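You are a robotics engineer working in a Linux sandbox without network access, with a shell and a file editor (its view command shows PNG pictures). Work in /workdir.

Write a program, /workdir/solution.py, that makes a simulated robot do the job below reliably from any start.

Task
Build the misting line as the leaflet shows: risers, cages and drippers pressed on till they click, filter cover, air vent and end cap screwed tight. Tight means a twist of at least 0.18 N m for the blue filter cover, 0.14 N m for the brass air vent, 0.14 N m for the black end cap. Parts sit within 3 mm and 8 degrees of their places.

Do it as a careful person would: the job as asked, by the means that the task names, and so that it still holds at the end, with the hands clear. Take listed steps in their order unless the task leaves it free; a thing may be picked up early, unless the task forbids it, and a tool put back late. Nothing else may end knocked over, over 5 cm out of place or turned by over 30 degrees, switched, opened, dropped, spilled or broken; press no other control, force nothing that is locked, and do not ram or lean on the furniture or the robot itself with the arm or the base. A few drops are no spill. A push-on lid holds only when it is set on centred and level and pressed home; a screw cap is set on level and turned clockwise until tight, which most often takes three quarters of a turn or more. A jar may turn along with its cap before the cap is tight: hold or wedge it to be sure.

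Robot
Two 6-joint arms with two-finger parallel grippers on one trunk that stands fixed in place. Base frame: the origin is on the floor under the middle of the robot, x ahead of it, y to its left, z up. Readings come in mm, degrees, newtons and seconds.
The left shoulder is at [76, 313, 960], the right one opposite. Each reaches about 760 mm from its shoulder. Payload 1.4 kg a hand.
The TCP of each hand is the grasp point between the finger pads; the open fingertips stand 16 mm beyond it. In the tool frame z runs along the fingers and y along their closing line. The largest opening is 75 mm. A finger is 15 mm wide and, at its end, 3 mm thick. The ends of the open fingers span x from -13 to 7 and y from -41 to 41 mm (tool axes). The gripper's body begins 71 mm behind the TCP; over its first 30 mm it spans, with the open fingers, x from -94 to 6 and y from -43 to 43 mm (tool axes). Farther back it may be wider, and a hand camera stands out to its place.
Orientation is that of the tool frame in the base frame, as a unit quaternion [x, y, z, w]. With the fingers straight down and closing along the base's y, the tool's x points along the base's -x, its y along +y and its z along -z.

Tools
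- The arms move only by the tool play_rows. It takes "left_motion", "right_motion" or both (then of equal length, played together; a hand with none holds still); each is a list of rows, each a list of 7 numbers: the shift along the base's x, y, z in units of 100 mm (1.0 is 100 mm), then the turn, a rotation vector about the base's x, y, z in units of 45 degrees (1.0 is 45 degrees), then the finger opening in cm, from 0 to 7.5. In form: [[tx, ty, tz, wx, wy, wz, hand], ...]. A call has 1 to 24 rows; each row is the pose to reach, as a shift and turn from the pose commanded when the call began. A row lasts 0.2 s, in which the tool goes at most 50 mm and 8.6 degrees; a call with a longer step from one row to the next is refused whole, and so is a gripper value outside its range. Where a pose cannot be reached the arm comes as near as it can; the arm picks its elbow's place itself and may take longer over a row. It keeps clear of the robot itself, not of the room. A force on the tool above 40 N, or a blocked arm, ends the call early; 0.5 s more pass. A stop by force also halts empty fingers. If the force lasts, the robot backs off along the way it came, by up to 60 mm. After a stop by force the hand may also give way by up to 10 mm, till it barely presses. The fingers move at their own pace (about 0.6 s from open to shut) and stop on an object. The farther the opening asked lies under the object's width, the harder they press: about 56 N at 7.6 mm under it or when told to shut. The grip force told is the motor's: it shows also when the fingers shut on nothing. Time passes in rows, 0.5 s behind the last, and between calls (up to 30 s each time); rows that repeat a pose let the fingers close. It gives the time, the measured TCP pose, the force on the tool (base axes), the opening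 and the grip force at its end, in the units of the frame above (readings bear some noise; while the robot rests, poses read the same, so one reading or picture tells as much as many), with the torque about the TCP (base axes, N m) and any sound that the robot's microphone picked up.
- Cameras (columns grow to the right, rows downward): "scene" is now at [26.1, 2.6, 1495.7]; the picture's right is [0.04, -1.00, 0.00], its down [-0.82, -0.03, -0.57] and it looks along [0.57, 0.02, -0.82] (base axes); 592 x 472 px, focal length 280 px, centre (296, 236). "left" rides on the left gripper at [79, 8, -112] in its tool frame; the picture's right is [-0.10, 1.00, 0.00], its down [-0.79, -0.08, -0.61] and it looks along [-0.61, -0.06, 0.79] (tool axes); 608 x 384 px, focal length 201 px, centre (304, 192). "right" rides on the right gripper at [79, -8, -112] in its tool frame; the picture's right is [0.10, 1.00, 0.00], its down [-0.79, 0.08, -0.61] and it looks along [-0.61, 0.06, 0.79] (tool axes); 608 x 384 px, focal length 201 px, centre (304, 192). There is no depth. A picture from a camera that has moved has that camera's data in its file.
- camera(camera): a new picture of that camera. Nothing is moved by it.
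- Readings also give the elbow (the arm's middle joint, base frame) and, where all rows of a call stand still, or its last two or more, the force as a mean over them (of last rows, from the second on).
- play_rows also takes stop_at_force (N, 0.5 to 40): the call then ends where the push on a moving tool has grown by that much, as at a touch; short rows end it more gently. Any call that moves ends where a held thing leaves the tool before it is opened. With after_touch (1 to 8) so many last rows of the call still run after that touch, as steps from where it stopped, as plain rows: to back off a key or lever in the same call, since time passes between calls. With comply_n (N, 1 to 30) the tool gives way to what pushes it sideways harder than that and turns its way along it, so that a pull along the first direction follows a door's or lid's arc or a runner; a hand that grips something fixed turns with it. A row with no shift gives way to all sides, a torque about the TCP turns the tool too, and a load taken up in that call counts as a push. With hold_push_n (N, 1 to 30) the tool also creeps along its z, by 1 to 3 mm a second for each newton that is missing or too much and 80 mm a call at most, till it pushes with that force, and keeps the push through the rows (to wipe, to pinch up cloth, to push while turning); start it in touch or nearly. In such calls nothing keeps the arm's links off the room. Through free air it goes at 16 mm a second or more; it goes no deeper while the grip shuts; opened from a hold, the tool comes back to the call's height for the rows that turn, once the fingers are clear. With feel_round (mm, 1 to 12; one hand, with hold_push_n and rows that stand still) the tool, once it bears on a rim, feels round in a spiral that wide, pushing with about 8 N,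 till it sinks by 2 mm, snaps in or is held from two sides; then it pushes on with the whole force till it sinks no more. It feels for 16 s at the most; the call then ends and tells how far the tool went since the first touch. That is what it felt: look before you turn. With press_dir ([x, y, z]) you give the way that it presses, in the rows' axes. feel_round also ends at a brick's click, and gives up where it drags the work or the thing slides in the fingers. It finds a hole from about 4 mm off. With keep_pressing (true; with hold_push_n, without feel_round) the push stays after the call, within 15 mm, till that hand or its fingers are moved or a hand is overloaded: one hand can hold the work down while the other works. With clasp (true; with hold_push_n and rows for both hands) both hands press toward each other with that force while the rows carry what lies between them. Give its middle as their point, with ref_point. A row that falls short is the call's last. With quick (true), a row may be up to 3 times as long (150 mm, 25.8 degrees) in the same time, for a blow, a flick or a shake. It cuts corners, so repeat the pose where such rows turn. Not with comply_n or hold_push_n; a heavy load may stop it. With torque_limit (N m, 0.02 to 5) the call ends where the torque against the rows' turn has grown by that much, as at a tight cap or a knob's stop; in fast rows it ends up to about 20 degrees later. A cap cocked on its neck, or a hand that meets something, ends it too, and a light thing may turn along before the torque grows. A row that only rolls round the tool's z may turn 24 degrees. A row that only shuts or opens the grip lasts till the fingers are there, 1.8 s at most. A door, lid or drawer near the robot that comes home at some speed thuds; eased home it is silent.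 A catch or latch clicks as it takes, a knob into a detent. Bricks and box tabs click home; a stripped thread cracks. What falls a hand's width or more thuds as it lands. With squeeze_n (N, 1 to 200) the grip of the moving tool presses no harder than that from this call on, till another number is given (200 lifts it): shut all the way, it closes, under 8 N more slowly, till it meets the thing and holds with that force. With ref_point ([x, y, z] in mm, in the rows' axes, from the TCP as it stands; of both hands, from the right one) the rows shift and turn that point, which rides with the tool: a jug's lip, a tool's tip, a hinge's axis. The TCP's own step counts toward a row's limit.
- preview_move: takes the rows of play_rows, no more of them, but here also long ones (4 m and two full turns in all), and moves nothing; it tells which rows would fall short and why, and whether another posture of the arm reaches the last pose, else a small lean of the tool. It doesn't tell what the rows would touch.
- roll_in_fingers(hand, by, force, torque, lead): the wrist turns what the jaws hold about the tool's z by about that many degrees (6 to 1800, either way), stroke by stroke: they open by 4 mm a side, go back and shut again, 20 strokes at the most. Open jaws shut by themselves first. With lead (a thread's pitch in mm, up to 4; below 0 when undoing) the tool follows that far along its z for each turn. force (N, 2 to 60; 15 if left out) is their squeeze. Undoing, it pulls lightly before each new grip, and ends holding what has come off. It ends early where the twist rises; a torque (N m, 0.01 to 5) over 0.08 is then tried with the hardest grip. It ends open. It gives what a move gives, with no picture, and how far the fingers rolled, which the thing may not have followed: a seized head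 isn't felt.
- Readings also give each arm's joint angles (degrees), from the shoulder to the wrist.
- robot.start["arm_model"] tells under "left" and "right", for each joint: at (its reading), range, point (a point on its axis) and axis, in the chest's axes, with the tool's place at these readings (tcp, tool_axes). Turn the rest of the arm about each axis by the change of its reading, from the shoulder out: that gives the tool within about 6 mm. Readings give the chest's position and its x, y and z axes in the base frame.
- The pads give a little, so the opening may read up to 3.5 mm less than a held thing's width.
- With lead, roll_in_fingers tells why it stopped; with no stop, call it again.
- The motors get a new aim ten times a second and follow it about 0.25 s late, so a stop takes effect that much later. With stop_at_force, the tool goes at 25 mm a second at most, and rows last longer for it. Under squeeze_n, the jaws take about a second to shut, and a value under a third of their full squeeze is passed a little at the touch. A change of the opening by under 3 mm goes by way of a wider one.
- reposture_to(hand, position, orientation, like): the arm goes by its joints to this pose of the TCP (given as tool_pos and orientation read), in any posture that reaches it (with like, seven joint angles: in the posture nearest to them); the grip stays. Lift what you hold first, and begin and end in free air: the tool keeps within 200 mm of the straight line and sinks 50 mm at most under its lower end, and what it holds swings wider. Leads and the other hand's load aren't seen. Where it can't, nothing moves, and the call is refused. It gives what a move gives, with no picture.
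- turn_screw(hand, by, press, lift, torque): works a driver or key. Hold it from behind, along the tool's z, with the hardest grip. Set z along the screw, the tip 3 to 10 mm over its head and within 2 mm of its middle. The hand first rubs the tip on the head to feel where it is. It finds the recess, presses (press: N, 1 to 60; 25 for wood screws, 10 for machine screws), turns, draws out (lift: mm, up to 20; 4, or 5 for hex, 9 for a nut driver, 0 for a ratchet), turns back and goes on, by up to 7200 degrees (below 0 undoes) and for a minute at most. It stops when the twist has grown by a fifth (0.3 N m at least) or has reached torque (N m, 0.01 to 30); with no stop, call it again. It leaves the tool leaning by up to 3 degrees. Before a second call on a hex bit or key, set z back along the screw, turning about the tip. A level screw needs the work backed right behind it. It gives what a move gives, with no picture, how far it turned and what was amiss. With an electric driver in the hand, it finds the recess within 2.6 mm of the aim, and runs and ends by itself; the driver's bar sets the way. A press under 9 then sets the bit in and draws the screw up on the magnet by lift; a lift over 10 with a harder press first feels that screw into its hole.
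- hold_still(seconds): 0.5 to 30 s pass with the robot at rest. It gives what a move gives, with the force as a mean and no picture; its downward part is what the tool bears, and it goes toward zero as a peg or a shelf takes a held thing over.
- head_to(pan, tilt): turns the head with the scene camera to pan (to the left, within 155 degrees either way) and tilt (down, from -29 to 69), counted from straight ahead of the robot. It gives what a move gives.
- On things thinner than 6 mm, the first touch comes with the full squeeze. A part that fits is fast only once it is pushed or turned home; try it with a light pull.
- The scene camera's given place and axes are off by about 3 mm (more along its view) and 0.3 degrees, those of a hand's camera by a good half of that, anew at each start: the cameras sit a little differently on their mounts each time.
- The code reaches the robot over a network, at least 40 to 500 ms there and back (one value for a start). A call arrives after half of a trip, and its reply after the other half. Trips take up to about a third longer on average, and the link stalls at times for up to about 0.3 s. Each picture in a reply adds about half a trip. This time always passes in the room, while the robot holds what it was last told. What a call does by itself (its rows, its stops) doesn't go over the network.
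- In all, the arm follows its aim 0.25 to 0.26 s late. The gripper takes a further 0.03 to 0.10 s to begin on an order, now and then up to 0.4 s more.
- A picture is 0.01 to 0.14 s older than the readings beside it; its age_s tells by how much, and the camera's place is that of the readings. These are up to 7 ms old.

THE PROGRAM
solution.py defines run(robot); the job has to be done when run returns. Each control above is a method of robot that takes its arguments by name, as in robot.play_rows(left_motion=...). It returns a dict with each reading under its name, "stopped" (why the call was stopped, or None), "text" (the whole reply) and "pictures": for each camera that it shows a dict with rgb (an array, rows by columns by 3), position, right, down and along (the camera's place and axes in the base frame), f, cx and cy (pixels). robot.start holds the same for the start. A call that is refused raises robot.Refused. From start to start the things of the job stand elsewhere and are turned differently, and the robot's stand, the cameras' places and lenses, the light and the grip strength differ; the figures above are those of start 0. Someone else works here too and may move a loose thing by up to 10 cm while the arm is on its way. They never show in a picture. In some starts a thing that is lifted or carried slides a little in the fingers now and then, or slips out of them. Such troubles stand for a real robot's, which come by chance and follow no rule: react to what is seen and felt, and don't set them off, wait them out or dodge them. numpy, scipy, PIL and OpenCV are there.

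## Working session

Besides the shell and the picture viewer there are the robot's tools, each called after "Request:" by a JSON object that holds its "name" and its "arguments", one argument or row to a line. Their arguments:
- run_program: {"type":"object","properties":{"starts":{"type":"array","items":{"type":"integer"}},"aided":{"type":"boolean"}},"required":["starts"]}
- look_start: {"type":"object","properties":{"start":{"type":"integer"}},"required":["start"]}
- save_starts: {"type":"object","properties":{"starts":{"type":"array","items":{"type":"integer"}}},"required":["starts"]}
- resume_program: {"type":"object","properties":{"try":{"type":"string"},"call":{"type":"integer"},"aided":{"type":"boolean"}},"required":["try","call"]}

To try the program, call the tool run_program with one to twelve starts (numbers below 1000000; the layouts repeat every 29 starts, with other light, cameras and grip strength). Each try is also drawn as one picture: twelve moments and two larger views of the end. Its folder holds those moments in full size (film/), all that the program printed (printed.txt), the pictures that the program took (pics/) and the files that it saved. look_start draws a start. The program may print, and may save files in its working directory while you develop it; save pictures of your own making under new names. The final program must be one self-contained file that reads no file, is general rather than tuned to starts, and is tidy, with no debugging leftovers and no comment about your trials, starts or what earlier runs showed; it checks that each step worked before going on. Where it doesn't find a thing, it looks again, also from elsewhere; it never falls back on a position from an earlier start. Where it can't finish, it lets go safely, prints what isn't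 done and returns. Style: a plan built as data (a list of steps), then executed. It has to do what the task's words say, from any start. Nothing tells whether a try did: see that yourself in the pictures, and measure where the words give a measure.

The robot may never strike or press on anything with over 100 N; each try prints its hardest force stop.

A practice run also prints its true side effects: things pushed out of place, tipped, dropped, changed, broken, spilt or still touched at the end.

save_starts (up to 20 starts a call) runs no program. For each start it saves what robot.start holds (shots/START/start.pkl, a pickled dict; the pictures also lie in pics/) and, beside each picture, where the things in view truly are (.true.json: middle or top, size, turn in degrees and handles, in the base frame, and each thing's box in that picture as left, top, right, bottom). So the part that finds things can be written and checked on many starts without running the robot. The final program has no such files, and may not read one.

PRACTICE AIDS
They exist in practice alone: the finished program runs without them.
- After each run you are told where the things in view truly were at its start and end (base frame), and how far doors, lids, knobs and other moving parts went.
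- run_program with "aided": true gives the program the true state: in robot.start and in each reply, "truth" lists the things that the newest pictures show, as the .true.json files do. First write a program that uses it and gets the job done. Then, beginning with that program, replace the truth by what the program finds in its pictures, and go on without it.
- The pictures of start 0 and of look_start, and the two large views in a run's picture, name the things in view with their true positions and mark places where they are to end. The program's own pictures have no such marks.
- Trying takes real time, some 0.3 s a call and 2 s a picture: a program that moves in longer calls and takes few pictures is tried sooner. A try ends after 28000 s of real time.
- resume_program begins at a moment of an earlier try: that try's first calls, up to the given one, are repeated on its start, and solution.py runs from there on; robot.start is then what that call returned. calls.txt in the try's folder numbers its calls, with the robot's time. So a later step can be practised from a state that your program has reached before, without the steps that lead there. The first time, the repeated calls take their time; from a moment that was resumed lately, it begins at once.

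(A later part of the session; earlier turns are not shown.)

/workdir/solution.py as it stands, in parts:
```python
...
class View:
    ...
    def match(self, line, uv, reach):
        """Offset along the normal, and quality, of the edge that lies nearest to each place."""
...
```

Request:
{"name": "run_program", "arguments": {
  "starts": [14,16,17,18,19,20]
}}

```text
start 14: the program ran to its end; ended at 3220 s after 1635 calls; force stops 0; side effects: none; picture: runs/037_start14/film.png
truly, at the start (base frame, mm): orange nozzle middle [502.0, -125.0, 768.0], turned -58.0 degrees; white spinner middle [446.0, 89.0, 745.0], turned -88.0 degrees; orange nozzle middle [525.0, -161.0, 768.0], turned -58.0 degrees; white spinner middle [408.0, 37.0, 745.0], turned -121.0 degrees; orange nozzle middle [548.0, -198.0, 768.0], turned -58.0 degrees; white spinner middle [423.0, -7.0, 745.0], turned -74.0 degrees; filter screen middle [463.0, 361.0, 775.0], turned -108.0 degrees; rubber seal middle [461.0, 276.0, 758.0], turned -121.0 degrees; green riser middle [517.0, 72.0, 790.0], turned -97.0 degrees; grey cage middle [432.0, -268.0, 761.0], turned -120.0 degrees; yellow riser middle [527.0, 161.0, 790.0], turned -97.0 degrees; grey cage middle [558.0, -292.0, 761.0], turned -62.0 degrees; blue riser middle [522.0, 116.0, 790.0], turned -97.0 degrees; grey cage middle [613.0, -274.0, 761.0], turned -69.0 degrees; red dripper middle [512.0, 27.0, 764.0], turned -97.0 degrees; red dripper middle [506.0, -18.0, 764.0], turned -97.0 degrees
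truly, at the end (base frame, mm): orange nozzle middle [626.0, 100.0, 881.0], turned -35.0 degrees; white spinner middle [625.0, -20.0, 892.0], turned -105.0 degrees; orange nozzle middle [625.0, -20.0, 881.0], turned -47.0 degrees; white spinner middle [407.0, 35.0, 745.0], turned -121.0 degrees; orange nozzle middle [547.0, -197.0, 768.0], turned -57.0 degrees; white spinner middle [626.0, 100.0, 892.0], turned -53.0 degrees; rubber seal middle [625.0, 230.0, 797.0], turned -125.0 degrees; green riser middle [625.0, 100.0, 833.0], turned -72.0 degrees; grey cage middle [625.0, 100.0, 888.0], turned -81.0 degrees; yellow riser middle [544.0, 157.0, 766.0], turned -96.0 degrees; grey cage middle [625.0, -20.0, 888.0], turned -37.0 degrees; blue riser middle [625.0, -20.0, 833.0], turned -153.0 degrees; grey cage middle [613.0, -274.0, 761.0], turned -69.0 degrees; red dripper middle [625.0, -115.0, 807.0], turned -123.0 degrees; red dripper middle [625.0, -73.0, 807.0], turned -93.0 degrees; blue filter cover middle [625.0, 230.0, 839.0], turned 77.0 degrees
seal: INJECTED
screen: INJECTED
cover: INJECTED
end cap: INJECTED
vent: INJECTED
vent: no vent is in sight
vent: no vent is in sight
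vent: no vent is in sight
vent: no vent is in sight
NOT DONE vent
dripper 1: INJECTED
yellow riser: no yellow riser is in sight
yellow riser: no yellow riser is in sight
yellow riser: no yellow riser is in sight
yellow riser: no yellow riser is in sight
yellow riser: no yellow riser is in sight
NOT DONE yellow riser
blue riser: no blue riser is in sight
blue spinner: INJECTED

start 16: the program ran to its end; ended at 3183 s after 1558 calls; force stops 0; side effects: mist dripper on the floor; picture: runs/037_start16/film.png
truly, at the start (base frame, mm): orange nozzle middle [526.0, -102.0, 768.0], turned -88.0 degrees; white spinner middle [391.0, 30.0, 745.0], turned -75.0 degrees; orange nozzle middle [528.0, -145.0, 768.0], turned -88.0 degrees; white spinner middle [410.0, 87.0, 745.0], turned -64.0 degrees; orange nozzle middle [530.0, -188.0, 768.0], turned -88.0 degrees; white spinner middle [456.0, 44.0, 745.0], turned -77.0 degrees; filter screen middle [506.0, 335.0, 775.0], turned -80.0 degrees; rubber seal middle [543.0, 249.0, 758.0], turned -92.0 degrees; green riser middle [527.0, 88.0, 790.0], turned -96.0 degrees; grey cage middle [478.0, -248.0, 761.0], turned -117.0 degrees; yellow riser middle [536.0, 178.0, 790.0], turned -96.0 degrees; grey cage middle [535.0, -283.0, 761.0], turned -87.0 degrees; blue riser middle [532.0, 133.0, 790.0], turned -96.0 degrees; grey cage middle [690.0, -219.0, 761.0], turned -68.0 degrees; red dripper middle [523.0, 43.0, 764.0], turned -96.0 degrees; red dripper middle [518.0, -2.0, 764.0], turned -96.0 degrees
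truly, at the end (base frame, mm): orange nozzle middle [626.0, -20.0, 881.0], turned -7.0 degrees; white spinner middle [625.0, 100.0, 892.0], turned -55.0 degrees; orange nozzle middle [626.0, 99.0, 881.0], turned -77.0 degrees; white spinner middle [626.0, 40.0, 892.0], turned -58.0 degrees; orange nozzle middle [626.0, 40.0, 881.0], turned -71.0 degrees; white spinner middle [626.0, -20.0, 892.0], turned -92.0 degrees; rubber seal middle [573.0, 289.0, 750.0], turned 163.0 degrees; green riser middle [625.0, 100.0, 833.0], turned -92.0 degrees; grey cage middle [625.0, 100.0, 888.0], turned -83.0 degrees; yellow riser middle [625.0, 40.0, 833.0], turned -107.0 degrees; grey cage middle [625.0, 40.0, 888.0], turned -58.0 degrees; blue riser middle [625.0, -20.0, 833.0], turned -111.0 degrees; grey cage middle [625.0, -20.0, 888.0], turned -102.0 degrees; red dripper middle [625.0, -73.0, 807.0], turned -117.0 degrees; blue filter cover middle [625.0, 230.0, 839.0], turned -87.0 degrees; brass air vent middle [625.0, 158.0, 814.0], turned -104.0 degrees
seal: INJECTED
seal: no way to bring a seal to its place
seal: no way to bring a seal to its place
seal: no way to bring a seal to its place
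seal: no way to bring a seal to its place
NOT DONE seal
screen: INJECTED
cover: INJECTED
end cap: INJECTED
vent: INJECTED
dripper 1: INJECTED
dripper 1: the left arm was stopped: stopped in row 1 (right hand): the held thing left the tool; the commanded pose is now the measured one
dripper 2: no dripper is in sight
dripper 2: no dripper is in sight
dripper 2: no dripper is in sight
dripper 2: no dripper is in sight
dripper 2: no dripper is in sight
NOT DONE dripper 2
blue riser: INJECTED
green nozzle: INJECTED
blue nozzle: the nozzle isn't between the fingers
green spinner: INJECTED
blue cage: INJECTED

start 17: the program ran to its end; ended at 2631 s after 1311 calls; force stops 0; side effects: mist vent on the floor; picture: runs/037_start17/film.png
truly, at the start (base frame, mm): orange nozzle middle [500.0, -108.0, 768.0], turned -87.0 degrees; white spinner middle [394.0, 100.0, 745.0], turned -93.0 degrees; orange nozzle middle [502.0, -151.0, 768.0], turned -87.0 degrees; white spinner middle [426.0, 24.0, 745.0], turned -72.0 degrees; orange nozzle middle [505.0, -194.0, 768.0], turned -87.0 degrees; white spinner middle [403.0, -69.0, 745.0], turned -72.0 degrees; filter screen middle [604.0, 378.0, 775.0], turned -72.0 degrees; rubber seal middle [464.0, 287.0, 758.0], turned -96.0 degrees; green riser middle [523.0, 86.0, 790.0], turned -99.0 degrees; grey cage middle [415.0, -194.0, 761.0], turned -96.0 degrees; yellow riser middle [538.0, 175.0, 790.0], turned -99.0 degrees; grey cage middle [550.0, -268.0, 761.0], turned -116.0 degrees; blue riser middle [530.0, 130.0, 790.0], turned -99.0 degrees; grey cage middle [676.0, -283.0, 761.0], turned -96.0 degrees; red dripper middle [516.0, 41.0, 764.0], turned -99.0 degrees; red dripper middle [509.0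, -3.0, 764.0], turned -99.0 degrees
truly, at the end (base frame, mm): orange nozzle middle [625.0, 100.0, 881.0], turned -60.0 degrees; orange nozzle middle [626.0, 40.0, 881.0], turned -64.0 degrees; white spinner middle [426.0, 24.0, 745.0], turned -72.0 degrees; orange nozzle middle [502.0, -193.0, 768.0], turned -86.0 degrees; white spinner middle [626.0, 100.0, 892.0], turned -44.0 degrees; rubber seal middle [624.0, 230.0, 797.0], turned -102.0 degrees; green riser middle [625.0, 100.0, 833.0], turned -95.0 degrees; grey cage middle [625.0, 100.0, 888.0], turned -60.0 degrees; yellow riser middle [625.0, 40.0, 833.0], turned -110.0 degrees; grey cage middle [695.0, -216.0, 755.0], turned 132.0 degrees; blue riser middle [564.0, 69.0, 752.0], turned -5.0 degrees; grey cage middle [625.0, 40.0, 888.0], turned -67.0 degrees; red dripper middle [625.0, -115.0, 807.0], turned -157.0 degrees; red dripper middle [625.0, -73.0, 807.0], turned -110.0 degrees; blue filter cover middle [625.0, 230.0, 839.0], turned -124.0 degrees; black end cap middle [625.0, -170.0, 802.0], turned -19.0 degrees
seal: INJECTED
screen: INJECTED
screen: the left arm was stopped: stopped in row 14 (left hand): the arm was blocked; the commanded pose is now the measured one
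cover: INJECTED
end cap: INJECTED
vent: INJECTED
vent: no vent is in sight
vent: no vent is in sight
vent: no vent is in sight
vent: the vent isn't where it was
NOT DONE vent
dripper 2: INJECTED
blue riser: INJECTED
blue riser: no way to bring a blue riser to its place
blue riser: no way to bring a blue riser to its place
blue riser: no way to bring a blue riser to its place
blue riser: no way to bring a blue riser to its place
NOT DONE blue riser
yellow cage: INJECTED
yellow cage: the right arm was stopped: stopped in row 24 (right hand): the arm was blocked; the commanded pose is now the measured one

start 18: the program ran to its end; ended at 2398 s after 1327 calls; force stops 0; side effects: none; picture: runs/037_start18/film.png
truly, at the start (base frame, mm): orange nozzle middle [499.0, -85.0, 768.0], turned -57.0 degrees; white spinner middle [463.0, 79.0, 745.0], turned -59.0 degrees; orange nozzle middle [522.0, -121.0, 768.0], turned -57.0 degrees; white spinner middle [462.0, -17.0, 745.0], turned -108.0 degrees; orange nozzle middle [546.0, -157.0, 768.0], turned -57.0 degrees; white spinner middle [398.0, -16.0, 745.0], turned -111.0 degrees; filter screen middle [545.0, 369.0, 775.0], turned -58.0 degrees; rubber seal middle [519.0, 277.0, 758.0], turned -103.0 degrees; green riser middle [537.0, 100.0, 790.0], turned -100.0 degrees; grey cage middle [472.0, -257.0, 761.0], turned -51.0 degrees; yellow riser middle [552.0, 188.0, 790.0], turned -100.0 degrees; grey cage middle [585.0, -248.0, 761.0], turned -77.0 degrees; blue riser middle [545.0, 144.0, 790.0], turned -100.0 degrees; grey cage middle [672.0, -226.0, 761.0], turned -68.0 degrees; red dripper middle [530.0, 55.0, 764.0], turned -100.0 degrees; red dripper middle [522.0, 11.0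, 764.0], turned -100.0 degrees
truly, at the end (base frame, mm): orange nozzle middle [625.0, 40.0, 881.0], turned -38.0 degrees; white spinner middle [626.0, -20.0, 892.0], turned -76.0 degrees; orange nozzle middle [626.0, 100.0, 881.0], turned -33.0 degrees; white spinner middle [626.0, 40.0, 892.0], turned -94.0 degrees; orange nozzle middle [626.0, -20.0, 881.0], turned -104.0 degrees; white spinner middle [626.0, 100.0, 892.0], turned -89.0 degrees; filter screen middle [560.0, 228.0, 759.0], turned 98.0 degrees; rubber seal middle [624.0, 230.0, 797.0], turned -107.0 degrees; green riser middle [625.0, 100.0, 833.0], turned -111.0 degrees; grey cage middle [625.0, 100.0, 888.0], turned -17.0 degrees; yellow riser middle [625.0, 40.0, 833.0], turned -126.0 degrees; grey cage middle [625.0, 40.0, 888.0], turned -51.0 degrees; blue riser middle [625.0, -20.0, 833.0], turned -100.0 degrees; grey cage middle [625.0, -20.0, 888.0], turned -61.0 degrees; red dripper middle [625.0, -115.0, 807.0], turned 130.0 degrees; red dripper middle [625.0, -73.0, 807.0], turned -112.0 degrees
seal: INJECTED
screen: INJECTED
screen: no way to bring a screen to its place
screen: no way to bring a screen to its place
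screen: no way to bring a screen to its place
screen: no way to bring a screen to its place
NOT DONE screen
cover: INJECTED
cover: no cover is in sight
cover: no cover is in sight
cover: no cover is in sight
cover: no cover is in sight
NOT DONE cover
end cap: INJECTED
vent: INJECTED
vent: no vent is in sight
vent: no vent is in sight
vent: no vent is in sight
vent: no vent is in sight
NOT DONE vent
dripper 2: INJECTED
dripper 2: the dripper isn't between the fingers
blue riser: INJECTED
blue nozzle: INJECTED
blue spinner: INJECTED
blue cage: INJECTED

start 19: the program ran to its end; ended at 3152 s after 1502 calls; force stops 0; side effects: mist vent on the floor; picture: runs/037_start19/film.png
truly, at the start (base frame, mm): orange nozzle middle [493.0, -86.0, 768.0], turned -70.0 degrees; white spinner middle [434.0, 90.0, 745.0], turned -119.0 degrees; orange nozzle middle [508.0, -126.0, 768.0], turned -70.0 degrees; white spinner middle [456.0, -21.0, 745.0], turned -77.0 degrees; orange nozzle middle [522.0, -166.0, 768.0], turned -70.0 degrees; white spinner middle [399.0, 32.0, 745.0], turned -64.0 degrees; filter screen middle [433.0, 324.0, 775.0], turned -71.0 degrees; rubber seal middle [529.0, 280.0, 758.0], turned -77.0 degrees; green riser middle [509.0, 97.0, 790.0], turned -93.0 degrees; grey cage middle [534.0, -286.0, 761.0], turned -110.0 degrees; yellow riser middle [514.0, 187.0, 790.0], turned -93.0 degrees; grey cage middle [717.0, -302.0, 761.0], turned -83.0 degrees; blue riser middle [512.0, 142.0, 790.0], turned -93.0 degrees; grey cage middle [618.0, -262.0, 761.0], turned -123.0 degrees; red dripper middle [507.0, 52.0, 764.0], turned -93.0 degrees; red dripper middle [504.0, 7.0, 764.0], turned -93.0 degrees
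truly, at the end (base frame, mm): orange nozzle middle [626.0, 40.0, 881.0], turned -53.0 degrees; white spinner middle [626.0, -19.0, 892.0], turned -139.0 degrees; orange nozzle middle [571.0, 107.0, 749.0], turned 24.0 degrees; white spinner middle [414.0, 15.0, 745.0], turned -102.0 degrees; orange nozzle middle [625.0, -20.0, 881.0], turned -61.0 degrees; white spinner middle [626.0, 40.0, 892.0], turned -52.0 degrees; filter screen middle [524.0, 246.0, 752.0], turned 90.0 degrees; rubber seal middle [624.0, 230.0, 797.0], turned -82.0 degrees; green riser middle [520.0, 104.0, 791.0], turned -135.0 degrees; grey cage middle [625.0, 40.0, 888.0], turned -81.0 degrees; yellow riser middle [625.0, 40.0, 833.0], turned -53.0 degrees; grey cage middle [655.0, -396.0, 755.0], turned -36.0 degrees; blue riser middle [625.0, -20.0, 833.0], turned -94.0 degrees; grey cage middle [625.0, -20.0, 888.0], turned -101.0 degrees; red dripper middle [625.0, -73.0, 807.0], turned -126.0 degrees; red dripper middle [625.0, -115.0, 807.0], turned -58.0 degrees
seal: INJECTED
screen: INJECTED
screen: no way to bring a screen to its place
screen: no way to bring a screen to its place
screen: no way to bring a screen to its place
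screen: no way to bring a screen to its place
NOT DONE screen
cover: INJECTED
cover: no cover is in sight
cover: no cover is in sight
cover: no cover is in sight
cover: no cover is in sight
NOT DONE cover
end cap: INJECTED
vent: INJECTED
vent: the vent has slipped out
vent: no vent is in sight
vent: no vent is in sight
vent: no vent is in sight
NOT DONE vent
dripper 1: INJECTED
green riser: the grip on the green riser is wrong
green riser: the grip on the green riser is wrong
green riser: the grip on the green riser is wrong
green riser: the grip on the green riser is wrong
green riser: the grip on the green riser is wrong
NOT DONE green riser
yellow nozzle: the nozzle doesn't sit in its place
yellow nozzle: the left arm was stopped: stopped in row 7 (left hand): the arm was blocked; the commanded pose is now the measured one
blue spinner: INJECTED
blue cage: INJECTED

start 20: the program ran to its end; ended at 3594 s after 1561 calls; force stops 0; side effects: none; picture: runs/037_start20/film.png
truly, at the start (base frame, mm): orange nozzle middle [512.0, -107.0, 768.0], turned -97.0 degrees; white spinner middle [553.0, -8.0, 745.0], turned -72.0 degrees; orange nozzle middle [507.0, -150.0, 768.0], turned -97.0 degrees; white spinner middle [383.0, 79.0, 745.0], turned -84.0 degrees; orange nozzle middle [502.0, -192.0, 768.0], turned -97.0 degrees; white spinner middle [410.0, -88.0, 745.0], turned -116.0 degrees; filter screen middle [493.0, 331.0, 775.0], turned -77.0 degrees; rubber seal middle [467.0, 254.0, 758.0], turned -107.0 degrees; green riser middle [495.0, 79.0, 790.0], turned -95.0 degrees; grey cage middle [435.0, -250.0, 761.0], turned -120.0 degrees; yellow riser middle [503.0, 168.0, 790.0], turned -95.0 degrees; grey cage middle [595.0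, -238.0, 761.0], turned -97.0 degrees; blue riser middle [499.0, 123.0, 790.0], turned -95.0 degrees; grey cage middle [662.0, -239.0, 761.0], turned -88.0 degrees; red dripper middle [491.0, 34.0, 764.0], turned -95.0 degrees; red dripper middle [487.0, -11.0, 764.0], turned -95.0 degrees
truly, at the end (base frame, mm): orange nozzle middle [625.0, -20.0, 881.0], turned 150.0 degrees; white spinner middle [625.0, 41.0, 892.0], turned -64.0 degrees; orange nozzle middle [625.0, 100.0, 881.0], turned -70.0 degrees; white spinner middle [625.0, -20.0, 892.0], turned -109.0 degrees; orange nozzle middle [625.0, 40.0, 881.0], turned -75.0 degrees; white spinner middle [626.0, 101.0, 892.0], turned -87.0 degrees; rubber seal middle [625.0, 230.0, 797.0], turned -107.0 degrees; green riser middle [625.0, 100.0, 833.0], turned -89.0 degrees; grey cage middle [554.0, -135.0, 755.0], turned -89.0 degrees; yellow riser middle [625.0, 40.0, 833.0], turned -137.0 degrees; grey cage middle [625.0, 100.0, 888.0], turned -67.0 degrees; blue riser middle [625.0, -20.0, 833.0], turned -111.0 degrees; grey cage middle [625.0, 40.0, 888.0], turned -63.0 degrees; red dripper middle [625.0, -115.0, 807.0], turned -122.0 degrees; red dripper middle [625.0, -73.0, 807.0], turned -105.0 degrees; blue filter cover middle [625.0, 230.0, 839.0], turned -120.0 degrees
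seal: INJECTED
screen: INJECTED
cover: INJECTED
end cap: INJECTED
vent: INJECTED
dripper 2: INJECTED
yellow riser: INJECTED
green nozzle: INJECTED
blue spinner: the spinner isn't where it was
blue spinner: INJECTED
green cage: INJECTED
blue cage: the cage isn't where it was
blue cage: no cage is in sight
blue cage: no cage is in sight
blue cage: the cage isn't where it was
blue cage: no way to bring a cage to its place
NOT DONE blue cage
```

```bash
cd /workdir; cp tmp/final_v1.py solution.py; cat > tmp/rec.py <<'E'
import sys,re
for run in sys.argv[1:]:
    print('==',run); out=[]; miss=0; last=None
    for l in open(f'/workdir/runs/{run}/log.txt'):
        l=l.strip(); m=re.match(r'\[(\d+)\] (\w+) (.*)',l)
        if not m: continue
        n,tag,r=m.groups(); rnd=lambda s:re.sub(r'(\d\d)\.\d',r'\1',s)
        if tag=='examine' and 'found=False' in r: miss+=1; continue
        t=None
        if tag in('DROP','LOST') and not(tag=='LOST' and last=='DROP'): t=f'\n{n} {tag} '+rnd(re.sub(r'kind=|part=|at=| heard=.*','',r))
        elif tag=='verify': t=f'{n} V'+rnd(re.sub(r'scores=|foot=|axis=','',r))
        elif tag=='way' and 'place=' in r: t='via'
        elif tag=='regrip': t=f'{n} REGRIP'
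        elif tag=='trouble' and 'INJ' not in r: t=f'{n} !'+re.sub(r' heard=.*','',r.split('what=')[1]).replace('the ','')[:34]
        if tag in('DROP','LOST'): last=tag
        if t:
            if miss: out.append(f'({miss}x)'); miss=0
            if not out or out[-1].split(' ',1)[-1]!=t.split(' ',1)[-1]: out.append(t)
    print(' '.join(out))
E
python3 tmp/rec.py 037_start14 037_start16 037_start17 037_start18 037_start19 037_start20
```

```text
== 037_start14

31 DROP seal [462 274 778] k=0/18 50 V[0.82 0.78 0.78] [462 275 756] [0.01 -0.01 1.0] 
128 DROP screen [529 326 865] k=9/20 142 V[0.86 0.89 0.8] [528 325 740] [0 -0 1.0] 
192 DROP cover [755 297 850] k=5/14 (1x) 215 V[0.87 0.89 0.75] [679 428 769] [-0.99 -0.12 -0.05] via 
449 DROP end cap [421 -65 804] k=2/19 464 V[0.79 0.72 0.77] [416 -65 738] [-0.02 -0 1.0] 
598 DROP vent [585 161 863] k=13/21 612 V[0.18 0.15 0] 624 V[0.25 0.17 0.18] 645 V[0.22 0.21 0] 673 V[0.17 0.21 0] 693 V[0.19 0.2 0] 693 !no vent is in sight 738 V[0.26 0.18 0.16] (1x) 765 V[0.2 0.22 0] 777 V[0.21 0.24 0] 798 !no vent is in sight 
846 DROP dripper [506 -0.44 780] k=1/16 863 V[0.76 0.78 0.79] [505 -0.34 746] [0.01 -0 1.0] 981 !no yellow riser is in sight 996 V[0.19 0.19 0] 1008 V[0.22 0.25 0] 1039 V[0.15 0.18 0] 1059 V[0.25 0.24 0.2] 1064 !no yellow riser is in sight 1109 V[0.26 0.17 0.16] 1121 V[0.23 0.24 0] 1152 V[0.16 0.17 0] 1172 V[0.21 0.25 0] 1177 !no yellow riser is in sight 1237 !no blue riser is in sight (1x) 1261 V[0.67 0.53 0.6] [519 198 746] [0.01 0.99 0.11] 
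1401 DROP spinner [408 49 761] k=0/16 1417 V[0.89 0.9 0.89] [408 49 750] [0 0.01 -1.0]
== 037_start16

32 DROP seal [579 252 851] k=11/22 47 V[0.48 0.52 0.47] [571 295 747] [-0.19 0.16 0.97] 47 !no way to bring a seal to its plac 
65 DROP screen [504 341 849] k=5/18 79 V[0.81 0.79 0.71] [503 341 740] [-0.01 0 1.0] 
121 DROP cover [617 334 758] k=0/12 (1x) 145 V[0.67 0.76 0.72] [545 438 768] [-0.9 -0.44 -0.05] via 182 V[0.56 0.69 0.57] [395 -1.2 769] [-0.71 -0.7 -0.07] 
347 DROP end cap [417 -90 761] k=0/20 362 V[0.75 0.76 0.75] [405 -95 738] [-0.03 -0.02 1.0] 
497 DROP vent [429 155 851] k=6/19 511 V[0.73 0.7 0.74] [425 156 739] [0.02 -0.01 1.0] 
689 DROP dripper [512 4.2 764] k=0/16 (1x) 707 !left arm was stopped: stopped in r (1x) 805 !no dripper is in sight (1x) 844 !no dripper is in sight (3x) 926 !no dripper is in sight 
1039 DROP blue riser [523 136 766] k=0/19 1055 V[0.86 0.89 0.84] [523 136 745] [0 0 1.0] 
1102 DROP nozzle [525 -97 839] k=3/15 1118 V[0.59 0.65 0.65] [521 -95 755] [0.19 -0.55 0.81] 1188 !nozzle isn't between fingers 1206 V[0.67 0.74 0.56] [519 -94 756] [0.2 -0.55 0.81] 
1254 DROP spinner [387 33 775] k=1/16 1269 V[0.89 0.9 0.9] [387 34 750] [-0.02 0 -1.0] 
1471 DROP cage [654 -88 884] k=10/15 1487 V[0.7 0.63 0.5] [650 -89 751] [0.01 0 1.0] via
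== 037_start17

33 DROP seal [464 289 858] k=5/18 47 V[0.85 0.79 0.86] [464 291 756] [0.01 0 1.0] 
144 DROP screen [608 381 797] k=2/18 (3x) 169 !left arm was stopped: stopped in r 183 V[0.84 0.16 0.04] [606 382 811] [0.01 -0 -1.0] 
232 DROP cover [690 367 756] k=0/14 
420 DROP end cap [401 -110 854] k=7/21 434 V[0.77 0.67 0.77] [393 -114 738] [-0.03 -0.01 1.0] 
589 DROP vent [390 206 757] k=0/22 (1x) 628 !no vent is in sight (1x) 697 !no vent is in sight 728 !vent isn't where it was 
789 DROP dripper [513 45 766] k=0/22 809 V[0.88 0.8 0.82] [515 45 745] [-0.02 0 1.0] 
920 DROP blue riser [619 -8.1 834] k=12/18 (3x) 961 V[0.54 0.4 0.36] [568 29 746] [-0.13 0.99 0.1] 961 !no way to bring a blue riser to it 
1151 DROP cage [623 -110 878] k=11/18 1165 V[0.37 0.33 0.35] [678 -225 753] [0.75 0.66 0] 1172 !right arm was stopped: stopped in  1186 V[0.35 0.31 0.36] [679 -225 753] [0.75 0.66 0.01]
== 037_start18

33 DROP seal [521 278 777] k=0/16 52 V[0.83 0.84 0.81] [520 278 756] [-0.01 -0 1.0] 
101 DROP screen [619 257 855] k=11/18 115 V[0.6 0.37 0.49] [530 245 751] [0.87 -0.45 0.19] 115 !no way to bring a screen to its pl 
132 DROP cover [633 283 855] k=10/18 (1x) 168 !no cover is in sight (1x) 233 !no cover is in sight 
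277 DROP end cap [404 -67 764] k=0/20 292 V[0.77 0.77 0.81] [404 -68 738] [-0.03 -0 1.0] 
429 DROP vent [556 160 863] k=11/20 (2x) 476 !no vent is in sight (2x) 554 !no vent is in sight 
630 DROP dripper [576 -2.3 856] k=8/18 644 V[0.6 0.62 0.59] [571 -82 751] [-0.99 -0.17 0] via 652 !dripper isn't between fingers via 695 V[0.75 0.86 0.74] [443 20 752] [-0.72 0.7 0.01] 
803 DROP blue riser [541 149 762] k=0/21 819 V[0.89 0.83 0.85] [541 149 746] [0 0 1.0] 
938 DROP nozzle [547 -150 811] k=2/13 953 V[0.47 0.42 0.22] [516 -126 768] [0.86 -0.5 -0.02] 965 V[0.5 0.47 0.22] [516 -126 769] [0.88 -0.46 -0.1] via 1003 V[0.74 0.67 0.51] [426 26 747] [-0.01 1.0 0.05] 
1128 DROP spinner [467 81 814] k=3/14 1144 V[0.84 0.89 0.82] [476 79 740] [0.01 -0.06 1.0] 
1266 DROP cage [674 -222 759] k=0/15 1281 V[0.62 0.6 0.51] [676 -221 739] [0.01 -0 1.0]
== 037_start19

32 DROP seal [534 278 777] k=0/16 51 V[0.75 0.8 0.84] [533 278 756] [0 0 1.0] 
101 DROP screen [591 256 863] k=11/19 115 V[0.54 0.6 0.57] [563 220 751] [-1.0 0.08 0.01] 115 !no way to bring a screen to its pl 
132 DROP cover [635 251 856] k=9/16 (1x) 168 !no cover is in sight (1x) 233 !no cover is in sight 
278 DROP end cap [425 -100 849] k=5/20 292 V[0.69 0.68 0.74] [441 -98 739] [0.15 0.05 0.99] 
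432 DROP vent [413 209 856] k=7/21 446 V[0.75 0.78 0.73] [412 208 740] [0 -0.01 1.0] 457 !vent has slipped out 
457 LOST vent:0.69 [409 209 760] 473 V[0.06 0.1 0] 486 V[0.03 0.03 0] 507 V[0.11 0.2 0] 520 V[0.17 0.19 0] 535 V[0.44 0.26 0.33] [587 283 832] [0.09 -0.11 0.99] 550 V[0.12 0.2 0] (1x) 573 !no vent is in sight 618 V[0.04 0.08 0] 631 V[0.03 0.02 0] (1x) 659 V[0.18 0.18 0] 674 V[0.37 0.38 0.31] [593 278 822] [0.12 0 0.99] 689 V[0.13 0.13 0] 704 !no vent is in sight 
722 DROP dripper [622 -58 858] k=10/17 (1x) 745 V[0.57 0.67 0.63] [454 10 751] [-0.71 -0.7 0.01] 839 !grip on green riser is wrong 1006 !nozzle doesn't sit in its place 1035 !left arm was stopped: stopped in r 
1208 DROP spinner [434 15 798] k=2/17 1230 V[0.87 0.88 0.88] [425 14 740] [0.03 -0.01 1.0] 
1330 DROP cage [725 -308 797] k=2/20 1351 V[0.27 0.33 0.26] [642 -413 755] [0.75 0.66 -0.03] (1x) 1381 V[0.26 0.19 0.3] [636 -455 750] [-0.75 0.34 0.57] 1399 V[0.23 0.43 0.18] [647 -416 755] [0.64 0.77 0.01] (1x) 1443 V[0.36 0.32 0.18] [650 -409 757] [-0.6 -0.8 0.01]
== 037_start20

33 DROP seal [461 249 781] k=0/18 48 V[0.85 0.75 0.71] [460 250 756] [0.01 -0.01 1.0] 
102 DROP screen [486 326 847] k=5/19 116 V[0.63 0.54 0.57] [543 365 751] [-0.91 -0.42 0.02] via 
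188 DROP cover [600 335 863] k=8/14 202 V[0.89 0.92 0.89] [600 333 739] [0.01 0 1.0] 
390 DROP end cap [407 -143 848] k=5/20 404 V[0.78 0.77 0.76] [411 -139 738] [-0.02 0 1.0] 
540 DROP vent [413 177 769] k=1/20 555 V[0.86 0.78 0.79] [413 177 740] [0.02 -0.02 1.0] 
785 DROP dripper [482 29 769] k=0/18 805 V[0.91 0.83 0.79] [482 29 746] [0 -0 1.0] 
889 DROP yellow riser [494 163 770] k=0/18 903 V[0.65 0.68 0.66] [493 163 749] [0.23 0.16 0.96] 
974 DROP nozzle [503 -110 840] k=3/15 990 V[0.48 0.54 0.66] [500 -68 746] [0.08 1.0 0.05] via 1091 V[0.55 0.42 0.46] [424 -12 747] [-0.68 0.73 0.04] 1198 !spinner isn't where it was 
1231 DROP spinner [426 72 845] k=7/16 1246 V[0.89 0.9 0.9] [424 72 750] [-0.01 0.02 -1.0] 
1295 DROP cage [528 -138 901] k=11/21 1311 V[0.45 0.37 0.23] [526 -138 754] [1.0 -0 -0.05] (4x) 1454 !cage isn't where it was 1485 !no cage is in sight 1499 V[0.45 0.41 0.23] [527 -139 753] [1.0 0.02 -0.04] (3x) 1552 !no cage is in sight 1557 !cage isn't where it was 1561 !no way to bring a cage to its plac
```

```bash
cd /workdir; ls dev dev/src; wc -l dev/src/* solution.py; cat dev/build.sh dev/final.sh; cat dev/rep.py
```

```text
dev:
__pycache__
b3.py
build.sh
bundle.py
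bundle2.py
calib.py
close.py
drive.py
dry.py
dry2.py
exp.py
final.sh
fingfit.py
geo.py
grip.py
harness.py
inject.py
jfit.py
jlog.py
kfit.py
kfit2.py
kin.py
main.py
mkcache.py
mkworlds.py
ov.py
par.sh
parshapes.py
plot.py
refilter.py
rep.py
rig.py
shapefit.py
src
stiff.py
summ.py
tcol.py
tdrop.py
tfind.py
tleaf.py
tloc.py
tloc2.py
tsurvey.py

dev/src:
1_geometry.py
2_kit.py
3_vision.py
4_world.py
4a_fallen.py
5_arm.py
6_rig.py
7_handling.py
8_job.py
   220 dev/src/1_geometry.py
   118 dev/src/2_kit.py
   208 dev/src/3_vision.py
   301 dev/src/4_world.py
   103 dev/src/4a_fallen.py
   219 dev/src/5_arm.py
   212 dev/src/6_rig.py
   294 dev/src/7_handling.py
   335 dev/src/8_job.py
  1727 solution.py
  3737 total
#!/bin/bash
cd /workdir/dev; cat $(LC_ALL=C ls src/[0-9]*.py) > main.py
#!/bin/bash
# builds the self-contained solution.py
cd /workdir/dev; ./build.sh; grep -v '# DEV$' main.py | cat -s > /dev/null
python3 - <<'P'
import re,ast,collections
s=''.join(l for l in open('/workdir/dev/main.py') if not l.rstrip().endswith('# DEV'))
s=re.sub(r'\n{4,}','\n\n\n',s).rstrip()+'\n'
open('/workdir/solution.py','w').write(s)
t=ast.parse(s); words=collections.Counter(re.findall(r'[A-Za-z_]\w*',s))
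names={n.name for n in ast.walk(t) if isinstance(n,(ast.FunctionDef,ast.ClassDef))}|{n.id for n in ast.walk(t) if isinstance(n,ast.Name)}|{n.attr for n in ast.walk(t) if isinstance(n,ast.Attribute) and isinstance(n.ctx,ast.Store)}|{a.arg for n in ast.walk(t) if isinstance(n,ast.arguments) for a in n.args}
import builtins
print('once:',[n for n in names if words[n]==1 and not hasattr(builtins,n)])
print('lines',s.count('\n'),'long:',[(i+1,len(l)) for i,l in enumerate(s.split('\n')) if len(l)>120])
P
"""usage in python: from rep import rep, between"""
import glob
def _f(old):
    hits=[f for f in sorted(glob.glob('/workdir/dev/src/*.py')) if old in open(f).read()]
    assert len(hits)==1 and open(hits[0]).read().count(old)==1,(hits,old[:70]); return hits[0]
def rep(old,new):
    f=_f(old); s=open(f).read(); open(f,'w').write(s.replace(old,new))
def between(a,b,new):
    f=_f(a); s=open(f).read(); i=s.index(a); j=s.index(b,i+len(a)) if b else len(s); open(f,'w').write(s[:i]+new+s[j:])
```

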